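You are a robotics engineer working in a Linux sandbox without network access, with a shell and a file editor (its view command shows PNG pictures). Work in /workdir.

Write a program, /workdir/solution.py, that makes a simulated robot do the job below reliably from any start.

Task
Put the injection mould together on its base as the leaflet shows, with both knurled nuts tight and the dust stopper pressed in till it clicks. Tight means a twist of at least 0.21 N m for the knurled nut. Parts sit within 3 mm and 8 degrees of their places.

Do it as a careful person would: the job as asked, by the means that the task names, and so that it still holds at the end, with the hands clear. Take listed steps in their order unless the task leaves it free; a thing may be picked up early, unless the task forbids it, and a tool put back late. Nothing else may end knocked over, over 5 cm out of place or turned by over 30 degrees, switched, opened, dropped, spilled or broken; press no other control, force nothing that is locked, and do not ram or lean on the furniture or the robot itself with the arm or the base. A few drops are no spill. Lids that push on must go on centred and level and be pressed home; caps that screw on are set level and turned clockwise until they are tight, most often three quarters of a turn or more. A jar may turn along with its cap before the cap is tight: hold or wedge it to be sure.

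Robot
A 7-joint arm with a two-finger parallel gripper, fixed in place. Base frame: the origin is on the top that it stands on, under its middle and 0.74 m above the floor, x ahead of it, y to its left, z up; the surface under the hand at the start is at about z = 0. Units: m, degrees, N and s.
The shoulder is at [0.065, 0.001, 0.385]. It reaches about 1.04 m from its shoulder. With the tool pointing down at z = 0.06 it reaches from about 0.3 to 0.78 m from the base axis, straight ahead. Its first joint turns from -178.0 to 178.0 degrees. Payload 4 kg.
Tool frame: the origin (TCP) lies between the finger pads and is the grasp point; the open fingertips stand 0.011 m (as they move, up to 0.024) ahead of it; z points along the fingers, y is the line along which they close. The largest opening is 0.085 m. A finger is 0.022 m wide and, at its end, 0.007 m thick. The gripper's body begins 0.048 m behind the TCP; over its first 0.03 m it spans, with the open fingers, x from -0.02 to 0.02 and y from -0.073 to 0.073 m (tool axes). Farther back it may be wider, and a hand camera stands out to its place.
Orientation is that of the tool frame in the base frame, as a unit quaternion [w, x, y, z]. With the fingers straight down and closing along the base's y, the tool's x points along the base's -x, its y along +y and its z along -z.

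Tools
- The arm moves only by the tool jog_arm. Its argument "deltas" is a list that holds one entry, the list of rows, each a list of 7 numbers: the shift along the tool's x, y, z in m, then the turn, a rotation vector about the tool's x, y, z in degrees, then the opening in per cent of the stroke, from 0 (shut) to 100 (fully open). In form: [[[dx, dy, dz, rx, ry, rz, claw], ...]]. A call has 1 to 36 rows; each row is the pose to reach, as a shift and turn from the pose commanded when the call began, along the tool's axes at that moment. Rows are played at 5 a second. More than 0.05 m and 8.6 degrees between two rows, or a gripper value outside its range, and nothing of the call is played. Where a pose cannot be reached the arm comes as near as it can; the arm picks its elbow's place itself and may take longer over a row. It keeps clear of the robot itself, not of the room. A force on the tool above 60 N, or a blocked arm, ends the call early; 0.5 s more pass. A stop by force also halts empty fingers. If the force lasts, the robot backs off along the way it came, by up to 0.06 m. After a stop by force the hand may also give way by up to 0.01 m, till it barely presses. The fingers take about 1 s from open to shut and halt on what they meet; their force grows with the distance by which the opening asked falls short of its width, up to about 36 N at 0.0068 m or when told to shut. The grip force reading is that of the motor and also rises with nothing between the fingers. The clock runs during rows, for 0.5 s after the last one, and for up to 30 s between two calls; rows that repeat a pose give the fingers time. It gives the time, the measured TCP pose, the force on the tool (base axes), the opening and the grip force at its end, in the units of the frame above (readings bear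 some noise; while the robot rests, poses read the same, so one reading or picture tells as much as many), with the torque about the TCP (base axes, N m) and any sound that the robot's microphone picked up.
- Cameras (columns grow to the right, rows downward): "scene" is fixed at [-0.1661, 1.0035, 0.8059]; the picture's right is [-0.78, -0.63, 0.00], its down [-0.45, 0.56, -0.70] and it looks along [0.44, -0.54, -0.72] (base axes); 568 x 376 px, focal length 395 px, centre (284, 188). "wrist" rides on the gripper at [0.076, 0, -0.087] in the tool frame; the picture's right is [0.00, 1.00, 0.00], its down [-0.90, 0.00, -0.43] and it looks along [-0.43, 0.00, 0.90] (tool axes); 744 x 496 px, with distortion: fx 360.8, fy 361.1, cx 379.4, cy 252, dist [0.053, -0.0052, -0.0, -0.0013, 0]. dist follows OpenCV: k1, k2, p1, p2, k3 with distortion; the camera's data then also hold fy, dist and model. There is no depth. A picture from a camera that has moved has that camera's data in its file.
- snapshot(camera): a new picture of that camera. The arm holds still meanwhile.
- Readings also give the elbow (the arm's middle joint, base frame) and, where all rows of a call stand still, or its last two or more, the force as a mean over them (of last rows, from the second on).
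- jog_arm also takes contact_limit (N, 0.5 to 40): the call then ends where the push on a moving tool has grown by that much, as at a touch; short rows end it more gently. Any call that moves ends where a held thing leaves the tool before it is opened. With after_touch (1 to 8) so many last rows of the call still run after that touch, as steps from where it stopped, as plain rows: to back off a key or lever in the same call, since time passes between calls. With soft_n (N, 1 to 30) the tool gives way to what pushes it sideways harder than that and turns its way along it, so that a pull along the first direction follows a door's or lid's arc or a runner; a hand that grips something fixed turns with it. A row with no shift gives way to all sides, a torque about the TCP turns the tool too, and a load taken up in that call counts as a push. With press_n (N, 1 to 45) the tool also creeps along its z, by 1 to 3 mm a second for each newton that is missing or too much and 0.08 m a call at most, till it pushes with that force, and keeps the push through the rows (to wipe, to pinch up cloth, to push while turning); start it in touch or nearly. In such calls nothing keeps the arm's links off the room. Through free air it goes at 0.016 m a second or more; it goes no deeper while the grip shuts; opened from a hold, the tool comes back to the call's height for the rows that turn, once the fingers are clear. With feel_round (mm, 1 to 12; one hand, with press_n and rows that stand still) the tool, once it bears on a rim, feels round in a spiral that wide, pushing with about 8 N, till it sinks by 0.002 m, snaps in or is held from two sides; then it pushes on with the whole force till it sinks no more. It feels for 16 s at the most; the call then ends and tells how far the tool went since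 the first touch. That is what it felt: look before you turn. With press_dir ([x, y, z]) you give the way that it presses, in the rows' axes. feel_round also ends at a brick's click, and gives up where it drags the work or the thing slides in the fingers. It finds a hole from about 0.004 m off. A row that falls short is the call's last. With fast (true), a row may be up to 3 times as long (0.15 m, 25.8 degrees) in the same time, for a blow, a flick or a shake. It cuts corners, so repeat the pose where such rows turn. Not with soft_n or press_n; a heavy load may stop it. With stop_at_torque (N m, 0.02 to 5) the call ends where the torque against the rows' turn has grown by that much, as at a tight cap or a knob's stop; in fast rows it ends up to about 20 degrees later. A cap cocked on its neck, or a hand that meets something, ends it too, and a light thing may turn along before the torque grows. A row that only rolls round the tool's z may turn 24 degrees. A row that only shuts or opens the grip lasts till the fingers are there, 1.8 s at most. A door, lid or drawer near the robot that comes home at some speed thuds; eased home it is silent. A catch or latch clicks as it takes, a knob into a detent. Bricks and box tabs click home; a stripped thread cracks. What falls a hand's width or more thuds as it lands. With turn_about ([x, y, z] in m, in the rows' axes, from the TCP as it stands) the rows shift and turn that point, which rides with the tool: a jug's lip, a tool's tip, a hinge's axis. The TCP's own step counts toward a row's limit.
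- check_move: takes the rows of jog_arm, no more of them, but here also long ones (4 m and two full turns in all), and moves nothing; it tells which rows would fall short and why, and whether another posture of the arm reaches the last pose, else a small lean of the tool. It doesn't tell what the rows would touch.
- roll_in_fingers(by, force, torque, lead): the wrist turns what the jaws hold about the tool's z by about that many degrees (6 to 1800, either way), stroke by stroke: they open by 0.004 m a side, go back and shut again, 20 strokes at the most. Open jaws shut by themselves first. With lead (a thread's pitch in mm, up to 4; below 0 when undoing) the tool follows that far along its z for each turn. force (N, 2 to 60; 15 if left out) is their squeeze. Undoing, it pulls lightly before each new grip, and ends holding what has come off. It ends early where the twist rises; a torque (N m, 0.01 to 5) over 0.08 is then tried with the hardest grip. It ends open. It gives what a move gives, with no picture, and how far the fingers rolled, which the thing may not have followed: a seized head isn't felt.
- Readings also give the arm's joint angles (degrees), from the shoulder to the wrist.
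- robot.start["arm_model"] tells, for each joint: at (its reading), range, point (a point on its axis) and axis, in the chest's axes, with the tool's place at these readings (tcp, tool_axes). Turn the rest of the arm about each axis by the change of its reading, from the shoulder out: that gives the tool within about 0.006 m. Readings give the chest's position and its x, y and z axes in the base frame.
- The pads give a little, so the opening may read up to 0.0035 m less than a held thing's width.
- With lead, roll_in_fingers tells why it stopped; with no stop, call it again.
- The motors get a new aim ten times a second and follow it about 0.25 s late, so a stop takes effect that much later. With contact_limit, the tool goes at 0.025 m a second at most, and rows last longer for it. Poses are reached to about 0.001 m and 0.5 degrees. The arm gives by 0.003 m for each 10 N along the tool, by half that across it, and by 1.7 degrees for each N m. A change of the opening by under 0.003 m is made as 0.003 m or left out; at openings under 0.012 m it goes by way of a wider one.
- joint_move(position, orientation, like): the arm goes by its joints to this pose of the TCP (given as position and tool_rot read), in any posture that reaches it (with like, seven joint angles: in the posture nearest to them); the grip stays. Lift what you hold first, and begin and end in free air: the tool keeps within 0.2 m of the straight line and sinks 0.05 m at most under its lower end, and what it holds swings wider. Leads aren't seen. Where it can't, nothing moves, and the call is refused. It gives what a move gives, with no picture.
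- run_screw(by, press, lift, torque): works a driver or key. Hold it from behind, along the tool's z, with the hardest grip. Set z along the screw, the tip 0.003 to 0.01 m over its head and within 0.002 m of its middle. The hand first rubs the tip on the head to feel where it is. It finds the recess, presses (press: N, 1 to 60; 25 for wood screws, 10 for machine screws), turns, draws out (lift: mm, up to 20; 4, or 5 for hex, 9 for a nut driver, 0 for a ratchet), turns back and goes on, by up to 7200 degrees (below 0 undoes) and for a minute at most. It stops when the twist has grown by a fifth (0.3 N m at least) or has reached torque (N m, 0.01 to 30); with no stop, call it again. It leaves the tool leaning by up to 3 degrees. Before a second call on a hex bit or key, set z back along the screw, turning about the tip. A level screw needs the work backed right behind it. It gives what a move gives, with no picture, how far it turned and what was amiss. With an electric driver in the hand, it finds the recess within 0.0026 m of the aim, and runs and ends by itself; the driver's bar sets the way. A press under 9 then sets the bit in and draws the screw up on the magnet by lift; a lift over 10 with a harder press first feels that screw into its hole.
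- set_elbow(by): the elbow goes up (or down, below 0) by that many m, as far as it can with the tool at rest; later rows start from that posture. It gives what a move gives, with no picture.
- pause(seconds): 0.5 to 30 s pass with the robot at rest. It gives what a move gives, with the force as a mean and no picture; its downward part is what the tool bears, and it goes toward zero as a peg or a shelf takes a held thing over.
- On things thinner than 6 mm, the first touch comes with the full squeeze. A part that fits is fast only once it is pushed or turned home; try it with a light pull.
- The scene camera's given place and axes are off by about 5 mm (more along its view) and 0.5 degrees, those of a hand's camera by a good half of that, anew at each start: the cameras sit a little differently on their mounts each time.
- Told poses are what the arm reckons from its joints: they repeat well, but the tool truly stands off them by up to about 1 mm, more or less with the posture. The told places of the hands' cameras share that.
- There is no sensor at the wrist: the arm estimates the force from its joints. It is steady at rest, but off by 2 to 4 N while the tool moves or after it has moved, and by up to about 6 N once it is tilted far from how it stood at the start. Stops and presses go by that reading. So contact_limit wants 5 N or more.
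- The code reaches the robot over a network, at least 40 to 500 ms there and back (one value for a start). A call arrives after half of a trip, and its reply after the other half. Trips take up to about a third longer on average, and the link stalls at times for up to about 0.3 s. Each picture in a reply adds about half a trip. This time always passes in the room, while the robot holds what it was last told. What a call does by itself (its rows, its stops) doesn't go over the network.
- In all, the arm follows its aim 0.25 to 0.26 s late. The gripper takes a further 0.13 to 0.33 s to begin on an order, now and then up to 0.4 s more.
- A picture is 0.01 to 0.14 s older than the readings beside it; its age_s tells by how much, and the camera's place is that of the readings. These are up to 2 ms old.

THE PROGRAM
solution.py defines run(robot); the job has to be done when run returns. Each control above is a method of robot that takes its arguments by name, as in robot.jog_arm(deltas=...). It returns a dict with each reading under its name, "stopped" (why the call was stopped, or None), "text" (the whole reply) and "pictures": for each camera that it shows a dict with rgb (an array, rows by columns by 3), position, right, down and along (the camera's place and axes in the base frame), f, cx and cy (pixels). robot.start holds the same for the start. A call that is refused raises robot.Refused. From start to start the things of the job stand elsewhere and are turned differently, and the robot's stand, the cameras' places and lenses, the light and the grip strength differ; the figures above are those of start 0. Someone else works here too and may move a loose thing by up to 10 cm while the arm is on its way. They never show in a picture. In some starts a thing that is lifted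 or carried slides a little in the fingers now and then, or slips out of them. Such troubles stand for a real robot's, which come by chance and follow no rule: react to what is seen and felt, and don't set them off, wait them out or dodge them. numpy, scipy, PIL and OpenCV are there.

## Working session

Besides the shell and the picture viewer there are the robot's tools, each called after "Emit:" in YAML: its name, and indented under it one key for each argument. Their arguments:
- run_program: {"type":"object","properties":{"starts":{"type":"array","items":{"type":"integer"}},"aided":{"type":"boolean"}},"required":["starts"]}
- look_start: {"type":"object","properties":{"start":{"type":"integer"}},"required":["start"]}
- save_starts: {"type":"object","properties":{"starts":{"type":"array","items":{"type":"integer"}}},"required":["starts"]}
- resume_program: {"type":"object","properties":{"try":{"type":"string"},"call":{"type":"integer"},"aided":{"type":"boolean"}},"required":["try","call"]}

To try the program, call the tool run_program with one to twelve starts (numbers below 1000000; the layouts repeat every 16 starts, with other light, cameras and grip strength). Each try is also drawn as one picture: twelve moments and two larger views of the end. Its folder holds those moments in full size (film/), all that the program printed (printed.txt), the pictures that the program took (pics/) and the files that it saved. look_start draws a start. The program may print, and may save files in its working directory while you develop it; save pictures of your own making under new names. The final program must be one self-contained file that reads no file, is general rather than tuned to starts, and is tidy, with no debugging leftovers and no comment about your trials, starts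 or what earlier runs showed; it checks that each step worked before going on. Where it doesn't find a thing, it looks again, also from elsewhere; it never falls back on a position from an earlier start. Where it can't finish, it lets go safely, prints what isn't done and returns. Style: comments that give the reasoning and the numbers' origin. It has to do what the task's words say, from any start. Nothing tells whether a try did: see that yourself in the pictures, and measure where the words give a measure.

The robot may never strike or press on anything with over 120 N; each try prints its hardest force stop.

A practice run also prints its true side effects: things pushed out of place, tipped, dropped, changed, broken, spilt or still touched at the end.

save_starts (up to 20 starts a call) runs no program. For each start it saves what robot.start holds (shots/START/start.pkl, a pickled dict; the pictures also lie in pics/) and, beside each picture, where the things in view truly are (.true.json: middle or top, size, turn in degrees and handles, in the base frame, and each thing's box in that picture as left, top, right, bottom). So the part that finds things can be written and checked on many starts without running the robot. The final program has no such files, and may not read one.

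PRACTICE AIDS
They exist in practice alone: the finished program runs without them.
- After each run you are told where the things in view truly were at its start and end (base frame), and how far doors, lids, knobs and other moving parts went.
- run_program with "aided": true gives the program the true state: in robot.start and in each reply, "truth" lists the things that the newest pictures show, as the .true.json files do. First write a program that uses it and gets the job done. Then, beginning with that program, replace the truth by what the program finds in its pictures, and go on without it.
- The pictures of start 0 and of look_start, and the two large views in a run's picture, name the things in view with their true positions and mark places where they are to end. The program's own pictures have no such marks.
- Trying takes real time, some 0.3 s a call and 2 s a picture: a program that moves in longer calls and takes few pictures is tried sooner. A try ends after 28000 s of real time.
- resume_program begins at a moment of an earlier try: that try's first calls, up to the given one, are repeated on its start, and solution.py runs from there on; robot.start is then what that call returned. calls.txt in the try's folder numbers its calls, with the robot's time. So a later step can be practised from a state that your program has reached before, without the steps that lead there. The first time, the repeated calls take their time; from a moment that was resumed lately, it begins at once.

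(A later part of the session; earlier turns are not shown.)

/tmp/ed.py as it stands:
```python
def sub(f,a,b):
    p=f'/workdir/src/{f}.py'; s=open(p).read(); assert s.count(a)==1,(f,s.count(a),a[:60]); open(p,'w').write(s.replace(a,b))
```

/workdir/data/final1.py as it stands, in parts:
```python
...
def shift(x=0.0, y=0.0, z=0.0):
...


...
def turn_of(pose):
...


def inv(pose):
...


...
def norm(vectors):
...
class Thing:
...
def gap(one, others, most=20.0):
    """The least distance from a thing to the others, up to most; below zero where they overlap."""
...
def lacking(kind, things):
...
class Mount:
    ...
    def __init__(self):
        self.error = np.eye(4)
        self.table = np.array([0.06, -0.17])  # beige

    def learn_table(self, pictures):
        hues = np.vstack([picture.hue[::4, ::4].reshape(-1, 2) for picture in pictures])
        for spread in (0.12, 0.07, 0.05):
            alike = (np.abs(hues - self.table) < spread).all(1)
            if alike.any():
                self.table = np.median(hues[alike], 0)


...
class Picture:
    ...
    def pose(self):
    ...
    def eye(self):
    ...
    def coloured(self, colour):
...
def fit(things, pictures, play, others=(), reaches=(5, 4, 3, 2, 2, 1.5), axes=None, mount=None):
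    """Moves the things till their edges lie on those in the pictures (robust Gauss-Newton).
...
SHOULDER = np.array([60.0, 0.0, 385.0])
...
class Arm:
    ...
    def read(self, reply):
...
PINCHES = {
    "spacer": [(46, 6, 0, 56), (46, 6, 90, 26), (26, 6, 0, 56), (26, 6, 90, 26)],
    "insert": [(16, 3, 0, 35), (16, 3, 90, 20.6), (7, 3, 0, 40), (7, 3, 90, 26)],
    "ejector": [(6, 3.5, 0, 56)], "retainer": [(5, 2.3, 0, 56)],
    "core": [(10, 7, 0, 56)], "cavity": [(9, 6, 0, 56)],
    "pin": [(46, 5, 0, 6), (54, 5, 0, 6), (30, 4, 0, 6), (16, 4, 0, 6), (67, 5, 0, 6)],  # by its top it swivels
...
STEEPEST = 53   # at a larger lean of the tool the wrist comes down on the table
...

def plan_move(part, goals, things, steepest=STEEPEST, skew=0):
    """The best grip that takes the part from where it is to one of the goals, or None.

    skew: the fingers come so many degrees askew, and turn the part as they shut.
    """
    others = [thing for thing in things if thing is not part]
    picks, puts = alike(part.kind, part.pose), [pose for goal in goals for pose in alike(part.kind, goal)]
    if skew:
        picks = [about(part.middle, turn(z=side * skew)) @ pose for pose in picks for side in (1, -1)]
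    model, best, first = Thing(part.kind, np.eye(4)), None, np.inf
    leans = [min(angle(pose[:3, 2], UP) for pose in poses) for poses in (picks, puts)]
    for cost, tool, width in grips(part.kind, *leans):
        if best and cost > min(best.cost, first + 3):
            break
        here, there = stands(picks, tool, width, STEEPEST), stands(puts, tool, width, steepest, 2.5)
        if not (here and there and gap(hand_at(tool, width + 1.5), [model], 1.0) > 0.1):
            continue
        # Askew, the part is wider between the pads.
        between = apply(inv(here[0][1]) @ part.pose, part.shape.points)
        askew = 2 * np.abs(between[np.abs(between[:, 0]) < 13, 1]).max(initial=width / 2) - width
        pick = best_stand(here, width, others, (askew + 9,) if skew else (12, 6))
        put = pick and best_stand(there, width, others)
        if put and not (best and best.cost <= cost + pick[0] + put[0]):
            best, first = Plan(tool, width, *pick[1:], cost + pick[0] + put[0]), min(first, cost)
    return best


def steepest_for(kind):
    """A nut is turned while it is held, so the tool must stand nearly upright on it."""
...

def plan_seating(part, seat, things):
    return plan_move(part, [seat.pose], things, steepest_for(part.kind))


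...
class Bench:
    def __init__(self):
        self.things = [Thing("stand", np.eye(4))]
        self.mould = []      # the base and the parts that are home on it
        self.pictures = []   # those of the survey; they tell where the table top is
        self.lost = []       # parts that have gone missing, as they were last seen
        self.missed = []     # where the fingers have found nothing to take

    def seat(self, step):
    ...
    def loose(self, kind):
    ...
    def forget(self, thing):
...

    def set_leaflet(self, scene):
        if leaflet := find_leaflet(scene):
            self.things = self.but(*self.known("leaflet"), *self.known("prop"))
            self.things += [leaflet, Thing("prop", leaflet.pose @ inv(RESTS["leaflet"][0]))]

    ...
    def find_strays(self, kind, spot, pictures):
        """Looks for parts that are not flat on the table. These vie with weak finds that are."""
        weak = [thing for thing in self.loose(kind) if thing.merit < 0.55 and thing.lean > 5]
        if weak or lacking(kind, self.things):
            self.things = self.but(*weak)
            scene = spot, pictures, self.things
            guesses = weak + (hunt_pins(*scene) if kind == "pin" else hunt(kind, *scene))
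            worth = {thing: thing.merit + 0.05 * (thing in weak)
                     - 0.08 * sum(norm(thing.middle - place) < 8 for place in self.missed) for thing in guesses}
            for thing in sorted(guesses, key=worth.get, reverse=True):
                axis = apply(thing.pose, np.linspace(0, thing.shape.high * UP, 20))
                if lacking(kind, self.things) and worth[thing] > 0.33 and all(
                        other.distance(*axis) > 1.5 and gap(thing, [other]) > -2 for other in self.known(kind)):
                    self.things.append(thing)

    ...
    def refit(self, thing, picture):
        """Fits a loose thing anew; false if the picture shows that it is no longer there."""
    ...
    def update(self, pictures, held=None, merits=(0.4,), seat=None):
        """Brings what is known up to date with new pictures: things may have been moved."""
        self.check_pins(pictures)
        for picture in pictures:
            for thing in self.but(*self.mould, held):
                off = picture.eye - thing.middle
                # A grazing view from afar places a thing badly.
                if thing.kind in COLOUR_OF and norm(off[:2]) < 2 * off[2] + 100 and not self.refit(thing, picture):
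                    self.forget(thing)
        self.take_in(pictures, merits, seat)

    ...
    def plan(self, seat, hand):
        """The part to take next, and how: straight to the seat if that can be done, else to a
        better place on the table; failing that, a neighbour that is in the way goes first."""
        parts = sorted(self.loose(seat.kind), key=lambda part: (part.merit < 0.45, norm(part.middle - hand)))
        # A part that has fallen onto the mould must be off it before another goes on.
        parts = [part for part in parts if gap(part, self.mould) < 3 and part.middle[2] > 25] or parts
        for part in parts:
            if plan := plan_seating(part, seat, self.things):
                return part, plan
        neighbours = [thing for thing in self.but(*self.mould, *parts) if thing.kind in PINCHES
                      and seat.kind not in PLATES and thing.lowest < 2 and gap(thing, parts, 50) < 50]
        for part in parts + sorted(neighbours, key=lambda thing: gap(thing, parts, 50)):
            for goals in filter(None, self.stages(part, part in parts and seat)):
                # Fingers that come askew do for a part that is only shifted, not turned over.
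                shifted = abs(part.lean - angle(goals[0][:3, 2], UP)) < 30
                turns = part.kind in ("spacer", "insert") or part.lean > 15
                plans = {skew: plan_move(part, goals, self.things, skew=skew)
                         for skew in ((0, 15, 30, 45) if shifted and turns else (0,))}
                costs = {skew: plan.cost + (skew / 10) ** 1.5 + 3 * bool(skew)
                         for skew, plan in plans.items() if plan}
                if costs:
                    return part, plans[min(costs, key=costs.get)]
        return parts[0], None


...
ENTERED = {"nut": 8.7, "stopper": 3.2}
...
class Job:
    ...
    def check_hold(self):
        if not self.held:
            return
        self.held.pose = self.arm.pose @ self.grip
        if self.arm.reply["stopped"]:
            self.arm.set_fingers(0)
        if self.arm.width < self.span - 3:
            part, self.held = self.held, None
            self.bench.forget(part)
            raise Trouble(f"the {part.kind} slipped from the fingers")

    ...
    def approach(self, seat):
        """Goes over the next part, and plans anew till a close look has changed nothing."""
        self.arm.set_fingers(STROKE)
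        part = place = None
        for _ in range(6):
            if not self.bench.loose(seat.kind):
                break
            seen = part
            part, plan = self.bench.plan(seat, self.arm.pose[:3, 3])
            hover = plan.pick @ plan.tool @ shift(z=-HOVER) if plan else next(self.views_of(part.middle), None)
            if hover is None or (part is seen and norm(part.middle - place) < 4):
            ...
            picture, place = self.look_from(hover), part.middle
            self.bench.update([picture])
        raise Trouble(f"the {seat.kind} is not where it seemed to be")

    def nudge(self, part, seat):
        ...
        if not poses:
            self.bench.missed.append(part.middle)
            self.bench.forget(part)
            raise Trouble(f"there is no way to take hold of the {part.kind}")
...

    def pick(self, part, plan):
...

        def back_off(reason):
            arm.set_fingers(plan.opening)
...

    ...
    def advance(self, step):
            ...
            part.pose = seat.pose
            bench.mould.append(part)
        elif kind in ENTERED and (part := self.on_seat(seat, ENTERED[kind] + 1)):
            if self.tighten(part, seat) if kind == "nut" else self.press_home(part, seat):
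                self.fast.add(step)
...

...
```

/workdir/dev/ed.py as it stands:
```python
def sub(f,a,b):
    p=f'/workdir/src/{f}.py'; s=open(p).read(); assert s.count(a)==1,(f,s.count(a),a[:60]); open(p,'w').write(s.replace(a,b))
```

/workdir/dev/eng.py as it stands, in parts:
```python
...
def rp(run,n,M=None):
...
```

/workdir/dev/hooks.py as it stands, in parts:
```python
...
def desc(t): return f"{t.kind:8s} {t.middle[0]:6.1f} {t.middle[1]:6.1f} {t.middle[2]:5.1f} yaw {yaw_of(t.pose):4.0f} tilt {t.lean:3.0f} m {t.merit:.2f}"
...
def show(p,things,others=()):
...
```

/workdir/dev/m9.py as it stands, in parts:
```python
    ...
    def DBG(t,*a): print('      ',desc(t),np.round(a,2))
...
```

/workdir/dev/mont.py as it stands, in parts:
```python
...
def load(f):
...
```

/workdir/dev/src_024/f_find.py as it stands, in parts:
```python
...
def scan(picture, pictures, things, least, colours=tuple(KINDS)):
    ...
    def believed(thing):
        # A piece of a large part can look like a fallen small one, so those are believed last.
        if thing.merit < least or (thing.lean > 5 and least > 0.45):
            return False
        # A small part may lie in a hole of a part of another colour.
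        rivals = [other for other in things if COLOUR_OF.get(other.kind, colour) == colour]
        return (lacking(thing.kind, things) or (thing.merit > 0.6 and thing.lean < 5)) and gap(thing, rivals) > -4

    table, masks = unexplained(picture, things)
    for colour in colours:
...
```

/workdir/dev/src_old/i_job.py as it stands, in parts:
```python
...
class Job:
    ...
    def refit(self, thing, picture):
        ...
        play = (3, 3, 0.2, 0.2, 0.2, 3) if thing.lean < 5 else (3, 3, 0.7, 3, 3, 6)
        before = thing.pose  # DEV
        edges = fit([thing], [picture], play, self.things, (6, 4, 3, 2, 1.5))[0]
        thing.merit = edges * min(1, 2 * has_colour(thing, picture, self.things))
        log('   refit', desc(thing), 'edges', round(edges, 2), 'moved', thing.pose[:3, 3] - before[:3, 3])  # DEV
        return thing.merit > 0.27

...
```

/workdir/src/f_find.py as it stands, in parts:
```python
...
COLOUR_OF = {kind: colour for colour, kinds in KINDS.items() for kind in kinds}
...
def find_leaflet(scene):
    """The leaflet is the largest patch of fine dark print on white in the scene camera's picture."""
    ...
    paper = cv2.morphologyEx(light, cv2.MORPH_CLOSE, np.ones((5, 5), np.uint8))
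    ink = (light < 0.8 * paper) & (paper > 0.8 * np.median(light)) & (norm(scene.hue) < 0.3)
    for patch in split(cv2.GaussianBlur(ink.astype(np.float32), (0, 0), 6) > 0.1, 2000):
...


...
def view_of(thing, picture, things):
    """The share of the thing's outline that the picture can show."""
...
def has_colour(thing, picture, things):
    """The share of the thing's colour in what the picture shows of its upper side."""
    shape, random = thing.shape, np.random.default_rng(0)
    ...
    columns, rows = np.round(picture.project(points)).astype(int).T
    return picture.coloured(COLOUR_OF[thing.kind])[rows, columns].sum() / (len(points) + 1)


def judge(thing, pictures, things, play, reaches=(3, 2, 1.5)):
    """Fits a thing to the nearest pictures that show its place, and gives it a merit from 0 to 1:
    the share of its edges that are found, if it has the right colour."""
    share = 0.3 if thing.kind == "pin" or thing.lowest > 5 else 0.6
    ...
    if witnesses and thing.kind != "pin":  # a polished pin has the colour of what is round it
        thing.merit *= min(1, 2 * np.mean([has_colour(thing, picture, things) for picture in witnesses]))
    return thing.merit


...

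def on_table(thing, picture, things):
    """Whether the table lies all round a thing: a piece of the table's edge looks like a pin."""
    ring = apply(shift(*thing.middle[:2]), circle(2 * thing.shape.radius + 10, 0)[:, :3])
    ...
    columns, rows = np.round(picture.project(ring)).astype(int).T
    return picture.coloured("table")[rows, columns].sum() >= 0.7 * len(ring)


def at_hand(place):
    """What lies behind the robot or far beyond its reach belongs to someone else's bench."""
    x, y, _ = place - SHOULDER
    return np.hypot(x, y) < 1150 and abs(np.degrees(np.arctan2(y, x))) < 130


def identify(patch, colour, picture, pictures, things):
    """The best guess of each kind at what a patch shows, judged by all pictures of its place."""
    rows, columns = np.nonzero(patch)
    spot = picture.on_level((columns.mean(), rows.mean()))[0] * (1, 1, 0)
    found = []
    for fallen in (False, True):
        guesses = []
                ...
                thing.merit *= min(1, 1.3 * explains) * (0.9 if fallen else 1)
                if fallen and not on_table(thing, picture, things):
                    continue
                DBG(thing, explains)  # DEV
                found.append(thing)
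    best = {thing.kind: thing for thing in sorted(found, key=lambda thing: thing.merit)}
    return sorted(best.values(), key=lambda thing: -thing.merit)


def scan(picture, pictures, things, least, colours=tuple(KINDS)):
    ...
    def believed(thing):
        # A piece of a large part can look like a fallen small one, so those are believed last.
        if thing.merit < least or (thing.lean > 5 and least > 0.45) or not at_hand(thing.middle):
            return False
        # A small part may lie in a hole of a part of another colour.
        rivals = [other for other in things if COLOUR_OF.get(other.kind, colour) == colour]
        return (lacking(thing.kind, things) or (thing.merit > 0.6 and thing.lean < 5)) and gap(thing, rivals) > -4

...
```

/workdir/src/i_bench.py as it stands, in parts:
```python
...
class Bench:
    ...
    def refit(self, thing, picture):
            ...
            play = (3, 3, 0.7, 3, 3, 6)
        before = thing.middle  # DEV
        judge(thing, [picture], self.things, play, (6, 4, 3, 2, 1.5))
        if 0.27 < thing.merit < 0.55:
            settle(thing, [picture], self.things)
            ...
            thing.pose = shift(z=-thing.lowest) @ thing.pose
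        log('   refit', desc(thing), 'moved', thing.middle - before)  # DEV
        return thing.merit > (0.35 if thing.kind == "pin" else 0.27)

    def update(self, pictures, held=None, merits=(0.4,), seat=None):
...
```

```bash
cd /workdir && cat > dev/r1.py <<'E'
exec(open('/workdir/dev/eng.py').read())
def log(*a): pass
rng=np.random.default_rng(0); R=[]
for run in sys.argv[1:]:
    seen=set()
    for f in sorted(glob.glob(f'runs/{run}/v*.pkl')):
        k,T_,O,e=pickle.load(open(f,'rb'))
        if k in seen: continue
        seen.add(k)
        t=Thing(T_[0][0],T_[0][1]) if T_[0][0] in PINCHES else None
        if not t or t.lowest>2 or t.kind=='pin': continue
        p=rp(run,k); O=[Thing(*o) for o in O]
        for u in [t]+[o for o in O if o.kind in PINCHES and o.kind!='pin' and o.lowest<2 and norm((p.eye-o.middle)[:2])<2*p.eye[2]+100]:
            others=[o for o in O+[t] if o is not u]
            for ghost in (0,1,1):
                a=rng.uniform(0,6.28); d=rng.uniform(25,100)*ghost
                g=Thing(u.kind,shift(d*np.cos(a),d*np.sin(a))@u.pose)
                if view_of(g,p,others)<0.65 or gap(g,others)<3: continue
                m=fit([g],[p],(3,3,.2,.2,.2,3),others,(6,4,3,2,1.5))[0]
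                R.append((run,k,u.kind,ghost,m,min(1,2*has_colour(g,p,others)),d))
pickle.dump(R,open('/tmp/r1.pkl','wb'))
for kind in PINCHES:
    for ghost in (0,1):
        A=np.array([r[4:6] for r in R if r[2]==kind and r[3]==ghost])
        if len(A):
            L=A[A[:,1]<0.6]
            print(kind,ghost,len(A),'edges',np.percentile(A[:,0],[0,2,10,50,90,98,100]),'col',np.percentile(A[:,1],[0,2,10,50]),'edges of colourless',len(L),np.percentile(L[:,0],[0,50,98,100]) if len(L) else '')
E
time OMP_NUM_THREADS=1 python dev/r1.py 037_start82 037_start85 037_start86 027_start62 027_start70 027_start65 027_start63 026_start48 026_start51 025_start31
```

```text
spacer 0 26 edges [0.63 0.63 0.66 0.76 0.84 0.86 0.86] col [1. 1. 1. 1.] edges of colourless 0 
spacer 1 44 edges [0.01 0.01 0.02 0.05 0.15 0.22 0.31] col [0. 0. 0. 0.] edges of colourless 41 [0.01 0.05 0.23 0.31]
insert 0 51 edges [0.59 0.61 0.67 0.71 0.76 0.78 0.83] col [0.3  0.3  0.32 1.  ] edges of colourless 13 [0.66 0.71 0.76 0.76]
insert 1 88 edges [0.01 0.01 0.01 0.05 0.12 0.19 0.33] col [0. 0. 0. 0.] edges of colourless 87 [0.01 0.05 0.17 0.2 ]
ejector 0 13 edges [0.82 0.82 0.83 0.86 0.89 0.91 0.92] col [1. 1. 1. 1.] edges of colourless 0 
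ejector 1 12 edges [0.03 0.04 0.04 0.08 0.15 0.18 0.18] col [0.   0.   0.01 0.52] edges of colourless 6 [0.03 0.08 0.14 0.14]
retainer 0 15 edges [0.72 0.73 0.75 0.84 0.89 0.92 0.93] col [1. 1. 1. 1.] edges of colourless 0 
retainer 1 12 edges [0.06 0.06 0.06 0.12 0.16 0.16 0.16] col [0.   0.   0.04 0.8 ] edges of colourless 5 [0.06 0.07 0.16 0.16]
core 0 22 edges [0.62 0.62 0.64 0.77 0.85 0.87 0.87] col [1. 1. 1. 1.] edges of colourless 0 
core 1 23 edges [0.01 0.02 0.04 0.1  0.21 0.3  0.32] col [0.   0.   0.   0.75] edges of colourless 11 [0.01 0.06 0.13 0.13]
cavity 0 16 edges [0.72 0.73 0.77 0.86 0.9  0.91 0.91] col [1. 1. 1. 1.] edges of colourless 0 
cavity 1 21 edges [0.01 0.01 0.04 0.11 0.34 0.4  0.41] col [0.   0.   0.   0.37] edges of colourless 13 [0.01 0.09 0.22 0.22]
spring 0 28 edges [0.53 0.63 0.72 0.75 0.8  0.84 0.87] col [1. 1. 1. 1.] edges of colourless 0 
spring 1 45 edges [0.   0.   0.01 0.03 0.11 0.17 0.19] col [0. 0. 0. 0.] edges of colourless 45 [0.   0.03 0.17 0.19]
nut 0 45 edges [0.65 0.67 0.7  0.76 0.79 0.81 0.82] col [1. 1. 1. 1.] edges of colourless 0 
nut 1 77 edges [0.   0.   0.01 0.06 0.12 0.16 0.2 ] col [0. 0. 0. 0.] edges of colourless 77 [0.   0.06 0.16 0.2 ]
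bush 0 21 edges [0.52 0.54 0.61 0.67 0.79 0.87 0.9 ] col [1. 1. 1. 1.] edges of colourless 0 
bush 1 32 edges [0.01 0.01 0.01 0.04 0.11 0.14 0.14] col [0. 0. 0. 0.] edges of colourless 32 [0.01 0.04 0.14 0.14]
ring 0 25 edges [0.75 0.77 0.82 0.85 0.89 0.89 0.9 ] col [0.84 0.91 1.   1.  ] edges of colourless 0 
ring 1 23 edges [0.01 0.01 0.02 0.04 0.1  0.18 0.24] col [0. 0. 0. 0.] edges of colourless 21 [0.01 0.04 0.18 0.24]
stopper 0 38 edges [0.59 0.59 0.64 0.71 0.75 0.79 0.79] col [1. 1. 1. 1.] edges of colourless 0 
stopper 1 52 edges [0.   0.   0.01 0.02 0.09 0.12 0.14] col [0. 0. 0. 0.] edges of colourless 52 [0.   0.02 0.12 0.14]
real	0m39.165s
user	0m31.596s
sys	0m0.586s
```

Emit:
save_starts:
  starts: [2000,2001,2002,2003,2004,2005,2006,2007,2008,2009,2010,2011,2012,2013,2014,2015,2016,2017,2018,2019]

```text
shots/2000: start.pkl, pics/000_scene.true.json, pics/000_wrist.true.json
shots/2001: start.pkl, pics/000_scene.true.json, pics/000_wrist.true.json
shots/2002: start.pkl, pics/000_scene.true.json, pics/000_wrist.true.json
shots/2003: start.pkl, pics/000_scene.true.json, pics/000_wrist.true.json
shots/2004: start.pkl, pics/000_scene.true.json, pics/000_wrist.true.json
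shots/2005: start.pkl, pics/000_scene.true.json, pics/000_wrist.true.json
shots/2006: start.pkl, pics/000_scene.true.json, pics/000_wrist.true.json
shots/2007: start.pkl, pics/000_scene.true.json, pics/000_wrist.true.json
shots/2008: start.pkl, pics/000_scene.true.json, pics/000_wrist.true.json
shots/2009: start.pkl, pics/000_scene.true.json, pics/000_wrist.true.json
shots/2010: start.pkl, pics/000_scene.true.json, pics/000_wrist.true.json
shots/2011: start.pkl, pics/000_scene.true.json, pics/000_wrist.true.json
shots/2012: start.pkl, pics/000_scene.true.json, pics/000_wrist.true.json
shots/2013: start.pkl, pics/000_scene.true.json, pics/000_wrist.true.json
shots/2014: start.pkl, pics/000_scene.true.json, pics/000_wrist.true.json
shots/2015: start.pkl, pics/000_scene.true.json, pics/000_wrist.true.json
shots/2016: start.pkl, pics/000_scene.true.json, pics/000_wrist.true.json
shots/2017: start.pkl, pics/000_scene.true.json, pics/000_wrist.true.json
shots/2018: start.pkl, pics/000_scene.true.json, pics/000_wrist.true.json
shots/2019: start.pkl, pics/000_scene.true.json, pics/000_wrist.true.json
```

```bash
cd /workdir && cp -r src /tmp/src_036 && cat > /tmp/e.py <<'E'
exec(open('dev/ed.py').read())
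sub('e_fit','''        self.table = np.array([0.06, -0.17])  # beige

    def learn_table(self, pictures):
        hues = np.vstack([picture.hue[::4, ::4].reshape(-1, 2) for picture in pictures])
        for spread in (0.12, 0.07, 0.05):
            alike = (np.abs(hues - self.table) < spread).all(1)
            if alike.any():
                self.table = np.median(hues[alike], 0)
''','''        self.table = np.zeros(2)

    def learn_table(self, pictures):
        """The table's is the commonest hue. Dark pixels, such as the hand's, count for less."""
        hues = np.vstack([picture.hue[::4, ::4].reshape(-1, 2) for picture in pictures])
        light = np.concatenate([picture.rgb[::4, ::4].mean(2).ravel() for picture in pictures])
        counts, bins, _ = np.histogram2d(*hues.T, 100, [(-1, 1)] * 2, weights=light * (light < 245))
        peak = bins[list(np.unravel_index(cv2.GaussianBlur(counts, (0, 0), 1.5).argmax(), counts.shape))]
        self.table = np.median(hues[(np.abs(hues - peak) < 0.07).all(1)], 0)
''')
sub('f_find','''    """The share of the thing's colour in what the picture shows of its upper side."""''',
'''    """The share of the thing's colour in what the picture shows of its upper side. Where metal
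    glares, the colour cannot be told."""''')
sub('f_find','''    return picture.coloured(COLOUR_OF[thing.kind])[rows, columns].sum() / (len(points) + 1)
''','''    glare = picture.rgb[rows, columns].max(1) > 250
    return np.maximum(picture.coloured(COLOUR_OF[thing.kind])[rows, columns], 0.35 * glare).sum() / (len(rows) + 1)
''')
sub('f_find','''def judge(thing, pictures, things, play, reaches=(3, 2, 1.5)):
    """Fits a thing to the nearest pictures that show its place, and gives it a merit from 0 to 1:
    the share of its edges that are found, if it has the right colour."""''','''def judge(thing, pictures, things, play, reaches=(3, 2, 1.5), trust=0.0):
    """Fits a thing to the nearest pictures that show its place, and gives it a merit from 0 to 1:
    the share of its edges that are found. Without the right colour, it keeps the share trust of that."""''')
sub('f_find','''        thing.merit *= min(1, 2 * np.mean([has_colour(thing, picture, things) for picture in witnesses]))''',
'''        thing.merit *= np.clip(2 * np.mean([has_colour(thing, view, things) for view in witnesses]), trust, 1)''')
sub('f_find','''def on_table(thing, picture, things):
    """Whether the table lies all round a thing: a piece of the table's edge looks like a pin."""''','''def table_round(thing, picture, things):
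    """The share of a ring round the thing on which the table shows, if nothing known hides it."""''')
sub('f_find','''    return picture.coloured("table")[rows, columns].sum() >= 0.7 * len(ring)
''','''    return picture.coloured("table")[rows, columns].mean() if len(ring) else 1.0
''')
sub('f_find','''def at_hand(place):
    """What lies behind the robot or far beyond its reach belongs to someone else's bench."""
    x, y, _ = place - SHOULDER
    return np.hypot(x, y) < 1150 and abs(np.degrees(np.arctan2(y, x))) < 130
''','''def at_hand(place):
    """What lies behind the robot or far beyond its reach belongs to someone else's bench."""
    x, y, _ = place - SHOULDER
    return np.hypot(x, y) < 1150 and abs(np.degrees(np.arctan2(y, x))) < 130


def grazes(picture, place):
    """A grazing view from afar places a thing badly."""
    off = picture.eye - place
    return norm(off[:2]) > 2 * off[2] + 100
''')
sub('f_find','''    found = []
    for fallen in (False, True):''','''    if grazes(picture, spot) or not at_hand(spot):
        return []
    found = []
    for fallen in (False, True):''')
sub('f_find','''                if fallen and not on_table(thing, picture, things):
                    continue
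                DBG(thing, explains)  # DEV
                found.append(thing)
''','''                # A piece of the table's edge looks like a fallen pin; other benches have other colours.
                if table_round(thing, picture, things) >= (0.7 if fallen else 0.15):
                    DBG(thing, explains, table_round(thing, picture, things))  # DEV
                    found.append(thing)
''')
sub('f_find','''        if thing.merit < least or (thing.lean > 5 and least > 0.45) or not at_hand(thing.middle):
            return False
''','''        if thing.merit < least or (thing.lean > 5 and least > 0.45):
            return False
        # One too many may be a known one that someone has moved, by 100 mm at most.
        moved = thing.merit > 0.6 and thing.lean < 5 and any(
            other.kind == thing.kind and (other.merit < 0.6 or norm(other.middle - thing.middle) < 130)
            for other in things)
''')
sub('f_find','''        return (lacking(thing.kind, things) or (thing.merit > 0.6 and thing.lean < 5)) and gap(thing, rivals) > -4''',
'''        return (moved or lacking(thing.kind, things)) and gap(thing, rivals) > -4''')
sub('f_find','''    ink = (light < 0.8 * paper) & (paper > 0.8 * np.median(light)) & (norm(scene.hue) < 0.3)''',
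'''    pale = norm(scene.hue - np.median(scene.hue, (0, 1))) < 0.3
    ink = (light < 0.8 * paper) & (paper > 0.8 * np.median(light)) & pale''')

sub('i_bench','''        self.missed = []     # where the fingers have found nothing to take
''','''        self.attempts = []   # for each attempt at this step: where its part was, and the tool's pose
''')
sub('i_bench','''    def set_leaflet(self, scene):''','''    def attempts_at(self, thing):
        return sum(norm(thing.middle - place) < 8 for place, _ in self.attempts)

    def set_leaflet(self, scene):''')
sub('i_bench','''        """Looks for parts that are not flat on the table. These vie with weak finds that are."""
        weak = [thing for thing in self.loose(kind) if thing.merit < 0.55 and thing.lean > 5]
''','''        """Looks for parts that are not flat on the table. These vie with weak finds that are."""
        weak = [thing for thing in self.loose(kind)
                if thing.merit < 0.55 and (thing.lean > 5 or self.attempts_at(thing) > 1)]
''')
sub('i_bench','''            worth = {thing: thing.merit + 0.05 * (thing in weak)
                     - 0.08 * sum(norm(thing.middle - place) < 8 for place in self.missed) for thing in guesses}
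''','''            worth = {thing: thing.merit + 0.05 * (thing in weak) - 0.06 * self.attempts_at(thing)
                     for thing in guesses}
''')
sub('i_bench','''        before = thing.middle  # DEV
        judge(thing, [picture], self.things, play, (6, 4, 3, 2, 1.5))
''','''        before = thing.pose
        # Polished metal may mirror the table. The edges tell enough: of a part that is there, half
        # or more are found, and at an empty place a third or less.
        judge(thing, [picture], self.things, play, (6, 4, 3, 2, 1.5), trust=0.75)
''')
sub('i_bench','''        log('   refit', desc(thing), 'moved', thing.middle - before)  # DEV
        return thing.merit > (0.35 if thing.kind == "pin" else 0.27)
''','''        log('   refit', desc(thing), 'moved', thing.middle - Thing(thing.kind, before).middle)  # DEV
        if thing.merit > (0.35 if thing.kind == "pin" else 0.27):
            return True
        # If it was given up here before and then found again, it is this view that is to blame.
        thing.pose = before
        return self.attempts_at(thing) > 1
''')
sub('i_bench','''                off = picture.eye - thing.middle
                # A grazing view from afar places a thing badly.
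                if thing.kind in COLOUR_OF and norm(off[:2]) < 2 * off[2] + 100 and not self.refit(thing, picture):
''','''                if thing.kind in COLOUR_OF and not grazes(picture, thing.middle) and not self.refit(thing, picture):
''')
sub('i_bench','''        parts = sorted(self.loose(seat.kind), key=lambda part: (part.merit < 0.45, norm(part.middle - hand)))
''','''        parts = sorted(self.loose(seat.kind),
                       key=lambda part: (self.attempts_at(part) // 2, part.merit < 0.45, norm(part.middle - hand)))
        tried = [tool for _, tool in self.attempts if tool is not None]
''')
sub('i_bench','''plan_seating(part, seat, self.things):
                return part, plan''','''plan_seating(part, seat, self.things, tried):
                return part, plan''')
sub('i_bench','''plan_move(part, goals, self.things, skew=skew)''','''plan_move(part, goals, self.things, skew=skew, tried=tried)''')
sub('h_plan','''def plan_move(part, goals, things, steepest=STEEPEST, skew=0):
    """The best grip that takes the part from where it is to one of the goals, or None.

    skew: the fingers come so many degrees askew, and turn the part as they shut.
    """
''','''def plan_move(part, goals, things, steepest=STEEPEST, skew=0, tried=()):
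    """The best grip that takes the part from where it is to one of the goals, or None.

    skew: the fingers come so many degrees askew, and turn the part as they shut.
    tried: the tool poses of earlier attempts; what has failed twice is not done a third time.
    """

    def failures(hand):
        return sum(norm((hand - pose)[:3, 3]) < 15 and norm(turn_of(inv(pose) @ hand)) < 25 for pose in tried)

''')
sub('h_plan','''        if not (here and there and gap(''','''        here = [(pose, hand) for pose, hand in here if failures(hand) < 2]
        if not (here and there and gap(''')
sub('h_plan','''def plan_seating(part, seat, things):
    return plan_move(part, [seat.pose], things, steepest_for(part.kind))''','''def plan_seating(part, seat, things, tried=()):
    return plan_move(part, [seat.pose], things, steepest_for(part.kind), tried=tried)''')
sub('j_job','''        part = place = None
        for _ in range(6):
            if not self.bench.loose(seat.kind):
                break
            seen = part
            part, plan = self.bench.plan(seat, self.arm.pose[:3, 3])
''','''        bench, part, place = self.bench, None, None
        earlier = bench.attempts
        for _ in range(6):
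            if not bench.loose(seat.kind):
                break
            seen, bench.attempts = part, earlier
            part, plan = bench.plan(seat, self.arm.pose[:3, 3])
            bench.attempts = earlier + [(part.middle, plan and plan.pick @ plan.tool)]
''')
sub('j_job','''            self.bench.update([picture])
            show(picture, [part], self.bench.things)  # DEV
        raise''','''            bench.update([picture])
            show(picture, [part], self.bench.things)  # DEV
        raise''')
sub('j_job','''            self.bench.missed.append(part.middle)
            self.bench.forget(part)''','''            self.bench.forget(part)''')
sub('j_job','''            self.bench.missed.append(part.middle)
            back_off''','''            back_off''')
sub('j_job','''            bench.mould.append(part)
        elif kind in ENTERED''','''            bench.mould.append(part)
            bench.attempts = []
        elif kind in ENTERED''')
E
python /tmp/e.py; grep -n 'missed\|on_table' src/*.py; OMP_NUM_THREADS=1 python dev/m9.py 037_start80 037_start82 037_start86 & OMP_NUM_THREADS=1 python dev/m9.py 027_start62 027_start70 025_start31; wait
```

```text
src/j_job.py:256:            back_off(f"the fingers missed the {part.kind}")
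   settle base       234.7  423.8  60.4 yaw    90 tilt    0 m 0.67 -> base       234.7  423.8  60.4 yaw    90 tilt    0 m 0.67
037_start80 37 s {} pins [0.6, 0.6, 0.6, 0.59] ['stopper    206.1  298.3  10.1 yaw  -119 tilt   91 m 0.60']
   holes [0.6, 0.6, 0.59, 0.6, 0.12, 0.05, 0.05, 0.08] empty [0.12, 0.12, 0.16, 0.5]
   settle base       466.6  132.8  60.6 yaw    45 tilt    0 m 0.59 -> base       466.6  132.9  60.8 yaw    45 tilt    0 m 0.61
   settle core       542.2  386.6   9.8 yaw   154 tilt    0 m 0.60 -> core       542.2  386.6   9.6 yaw   154 tilt    0 m 0.60
037_start82 50 s {} pins [0.61, 0.59, 0.56, 0.55] ['stopper    374.2   32.9   9.7 yaw   180 tilt  179 m 0.59']
   holes [0.59, 0.56, 0.61, 0.55, 0.13, 0.14, 0.18, 0.19] empty [0.15, 0.15, 0.28, 0.57]
   settle base       361.4  -30.2  60.3 yaw   135 tilt    0 m 0.60 -> base       361.4  -30.2  60.1 yaw   135 tilt    0 m 0.60
037_start86 41 s {} pins [0.59, 0.57, 0.56, 0.52] []
   holes [0.59, 0.57, 0.52, 0.56, 0.21, 0.21, 0.14, 0.25] empty [0.1, 0.28, 0.16, 0.58]
   settle rack       729.3  337.5  11.8 yaw    13 tilt    0 m 0.66 -> rack       729.3  337.6  11.6 yaw    13 tilt    1 m 0.68
   settle core       226.5  176.6   9.9 yaw   107 tilt    0 m 0.69 -> core       226.5  176.5   9.7 yaw   107 tilt    0 m 0.69
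   settle base       475.9  236.0  60.6 yaw     0 tilt    0 m 0.58 -> base       475.9  236.0  60.7 yaw     0 tilt    0 m 0.59
027_start62 38 s {} pins [0.58, 0.57, 0.5, 0.49] []
   holes [0.58, 0.57, 0.5, 0.49, 0.16, 0.22, 0.18, 0.23] empty [0.06, 0.13, 0.17, 0.56]
   settle core       197.0  119.3  10.0 yaw   129 tilt    0 m 0.64 -> core       196.9  119.2  10.1 yaw   129 tilt    0 m 0.81
   settle base       361.6  -29.2  60.4 yaw   134 tilt    0 m 0.54 -> base       361.2  -29.4  60.3 yaw   135 tilt    0 m 0.62
   settle base       361.2  -29.4  60.3 yaw   135 tilt    0 m 0.62 -> base       361.2  -29.4  60.2 yaw   135 tilt    0 m 0.61
027_start70 47 s {} pins [0.66, 0.62, 0.59, 0.56] []
   holes [0.66, 0.59, 0.62, 0.56, 0.07, 0.15, 0.2, 0.15] empty [0.07, 0.21, 0.15, 0.57]
   settle base       434.9 -168.3  60.4 yaw   138 tilt    0 m 0.39 -> base       432.6 -170.5  60.7 yaw   135 tilt    0 m 0.60
   settle base       432.6 -170.5  60.7 yaw   135 tilt    0 m 0.60 -> base       432.6 -170.5  60.8 yaw   135 tilt    0 m 0.61
025_start31 51 s {} pins [0.71, 0.63, 0.6, 0.56] ['bush       424.5 -262.3  11.7 yaw  -141 tilt   67 m 0.52']
   holes [0.56, 0.71, 0.63, 0.6, 0.12, 0.05, 0.07, 0.06] empty [0.08, 0.11, 0.11, 0.52]
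```

```bash
cd /workdir && cat > dev/r2.py <<'E'
exec(open('/workdir/dev/eng.py').read())
for s in sys.argv[1:]:
    d=pickle.load(open(f'shots/{s}/start.pkl','rb'))['pictures']; S=Picture(d['scene']); W=Picture(d['wrist'])
    S.mount.learn_table([S]); W.mount.learn_table([W]); L=find_leaflet(S)
    m=W.coloured('table'); raw=np.asarray(d['wrist']['rgb'],np.float32); n=(raw-cv2.GaussianBlur(raw,(0,0),2))[cv2.erode(m.astype(np.uint8),np.ones((3,3)))>0]
    print(s,int(s)%16,'L' if L else 'NO LEAFLET',S.mount.table,W.mount.table,'light',np.percentile(raw[m].max(1),[50,95]),'noise',round(float(1.48*np.median(abs(n))),1),'share',round(m.mean(),2))
E
(OMP_NUM_THREADS=1 python dev/r2.py $(seq 1000 1029) > /tmp/o1 &  OMP_NUM_THREADS=1 python dev/r2.py $(seq 1030 1039) $(seq 2000 2019) > /tmp/o2; wait); cat /tmp/o1 /tmp/o2
```

```text
1000 8 L [ 0.05 -0.16] [ 0.05 -0.15] light [161. 187.] noise 1.4 share 0.49
1001 9 L [ 0.06 -0.19] [ 0.06 -0.17] light [159. 196.] noise 1.1 share 0.53
1002 10 L [-0.   -0.11] [-0.03 -0.09] light [154. 184.] noise 1.2 share 0.54
1003 11 L [-0.03 -0.17] [ 0.04 -0.19] light [199. 231.] noise 2.2 share 0.51
1004 12 L [-0.02 -0.04] [ 0.01 -0.15] light [145. 167.] noise 1.1 share 0.53
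1005 13 L [ 0.04 -0.19] [ 0.06 -0.17] light [181. 210.] noise 1.0 share 0.46
1006 14 L [ 0.06 -0.2 ] [ 0.08 -0.19] light [165. 186.] noise 1.8 share 0.47
1007 15 L [ 0.05 -0.18] [ 0.08 -0.18] light [183. 214.] noise 1.9 share 0.48
1008 0 L [ 0.06 -0.11] [ 0.07 -0.2 ] light [175. 207.] noise 1.9 share 0.58
1009 1 L [-0.03 -0.02] [ 0.04 -0.12] light [178. 218.] noise 1.5 share 0.52
1010 2 L [ 0.09 -0.23] [ 0.11 -0.2 ] light [173. 206.] noise 2.4 share 0.61
1011 3 L [ 0.05 -0.14] [ 0.01 -0.12] light [160. 190.] noise 1.3 share 0.52
1012 4 L [ 0.02 -0.12] [-0.   -0.11] light [160. 190.] noise 1.8 share 0.55
1013 5 L [ 0.   -0.13] [ 0.05 -0.16] light [169. 204.] noise 1.6 share 0.54
1014 6 L [ 0.08 -0.19] [ 0.03 -0.15] light [178. 205.] noise 1.3 share 0.42
1015 7 L [ 0.07 -0.17] [ 0.04 -0.15] light [171.  200.6] noise 1.0 share 0.54
1016 8 L [ 0.   -0.05] [ 0.01 -0.14] light [166. 183.] noise 1.6 share 0.5
1017 9 L [ 0.04 -0.07] [ 0.04 -0.16] light [168. 213.] noise 1.3 share 0.5
1018 10 L [ 0.04 -0.16] [ 0.08 -0.18] light [160. 179.] noise 0.9 share 0.54
1019 11 L [ 0.05 -0.17] [ 0.1 -0.2] light [198. 227.] noise 2.0 share 0.55
1020 12 L [-0.03 -0.02] [-0.01 -0.02] light [158. 213.] noise 3.8 share 0.54
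1021 13 L [ 0.02 -0.12] [ 0.03 -0.11] light [176. 221.] noise 2.3 share 0.54
1022 14 L [ 0.01 -0.04] [ 0.04 -0.15] light [163. 222.] noise 1.3 share 0.51
1023 15 L [ 0.09 -0.22] [ 0.   -0.08] light [148. 209.] noise 2.7 share 0.56
1024 0 L [-0.   -0.07] [ 0.06 -0.16] light [167. 180.] noise 0.9 share 0.44
1025 1 L [ 0.1  -0.21] [ 0.06 -0.17] light [184. 219.] noise 1.6 share 0.61
1026 2 L [ 0.04 -0.16] [ 0.01 -0.12] light [147. 173.] noise 2.4 share 0.51
1027 3 L [-0.   -0.11] [ 0.02 -0.13] light [175. 202.] noise 1.4 share 0.6
1028 4 L [ 0.01 -0.05] [ 0.06 -0.19] light [167. 194.] noise 1.4 share 0.54
1029 5 L [-0.01 -0.02] [ 0.11 -0.15] light [180. 205.] noise 2.3 share 0.59
1030 6 L [ 0.01 -0.01] [ 0.05 -0.15] light [181. 208.] noise 2.2 share 0.55
1031 7 L [ 0.05 -0.12] [ 0.08 -0.14] light [189. 221.] noise 1.9 share 0.54
1032 8 L [ 0.05 -0.2 ] [ 0.1  -0.23] light [162. 198.] noise 1.2 share 0.43
1033 9 L [ 0.02 -0.14] [-0.01 -0.12] light [158. 183.] noise 1.8 share 0.62
1034 10 L [ 0.05 -0.18] [ 0.09 -0.19] light [161. 189.] noise 1.1 share 0.39
1035 11 L [ 0.07 -0.21] [ 0.11 -0.22] light [201. 221.] noise 1.3 share 0.52
1036 12 L [-0.02 -0.01] [ 0.05 -0.14] light [195. 234.] noise 2.1 share 0.4
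1037 13 L [ 0.08 -0.2 ] [ 0.03 -0.15] light [176. 204.] noise 1.3 share 0.47
1038 14 L [ 0.11 -0.12] [ 0.08 -0.2 ] light [160. 196.] noise 1.3 share 0.56
1039 15 L [ 0.06 -0.15] [ 0.06 -0.14] light [173. 201.] noise 2.1 share 0.65
2000 0 L [ 0.03 -0.08] [ 0.08 -0.25] light [161. 182.] noise 1.6 share 0.6
2001 1 L [ 0.02 -0.16] [ 0.06 -0.16] light [167. 200.] noise 0.9 share 0.56
2002 2 L [ 0.07 -0.18] [ 0.08 -0.19] light [187. 212.] noise 1.6 share 0.51
2003 3 L [ 0.07 -0.17] [ 0.07 -0.09] light [169. 228.] noise 2.9 share 0.49
2004 4 L [-0.01 -0.06] [ 0.05 -0.19] light [169. 194.] noise 0.8 share 0.55
2005 5 L [ 0.09 -0.21] [ 0.1 -0.2] light [186. 218.] noise 1.0 share 0.53
2006 6 L [ 0.03 -0.14] [ 0.02 -0.13] light [175. 205.] noise 1.2 share 0.49
2007 7 L [-0.03 -0.05] [ 0.11 -0.2 ] light [165. 191.] noise 1.1 share 0.42
2008 8 L [ 0.06 -0.17] [ 0.04 -0.17] light [211. 244.] noise 0.9 share 0.58
2009 9 L [ 0.04 -0.1 ] [ 0.23 -0.26] light [205. 231.] noise 1.5 share 0.48
2010 10 L [ 0.04 -0.15] [ 0.07 -0.17] light [162. 185.] noise 1.2 share 0.44
2011 11 L [ 0.02 -0.12] [ 0.02 -0.11] light [189. 234.] noise 1.6 share 0.57
2012 12 L [ 0.01 -0.15] [-0.01 -0.11] light [158. 185.] noise 1.1 share 0.63
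2013 13 L [ 0.05 -0.17] [ 0.06 -0.17] light [159. 187.] noise 2.4 share 0.44
2014 14 L [ 0.02 -0.14] [ 0.05 -0.19] light [159. 187.] noise 1.1 share 0.5
2015 15 L [ 0.01 -0.04] [ 0.01 -0.14] light [156. 176.] noise 1.5 share 0.58
2016 0 L [ 0.01 -0.07] [ 0.03 -0.16] light [151. 168.] noise 2.5 share 0.54
2017 1 L [ 0.01 -0.05] [ 0.08 -0.17] light [167. 199.] noise 1.1 share 0.56
2018 2 L [ 0.06 -0.19] [ 0.03 -0.17] light [164. 184.] noise 1.8 share 0.49
2019 3 L [ 0.01 -0.15] [ 0.04 -0.14] light [166. 193.] noise 1.1 share 0.52
```

```bash
cd /workdir && python dev/build.py
```

```text
(no output)
```

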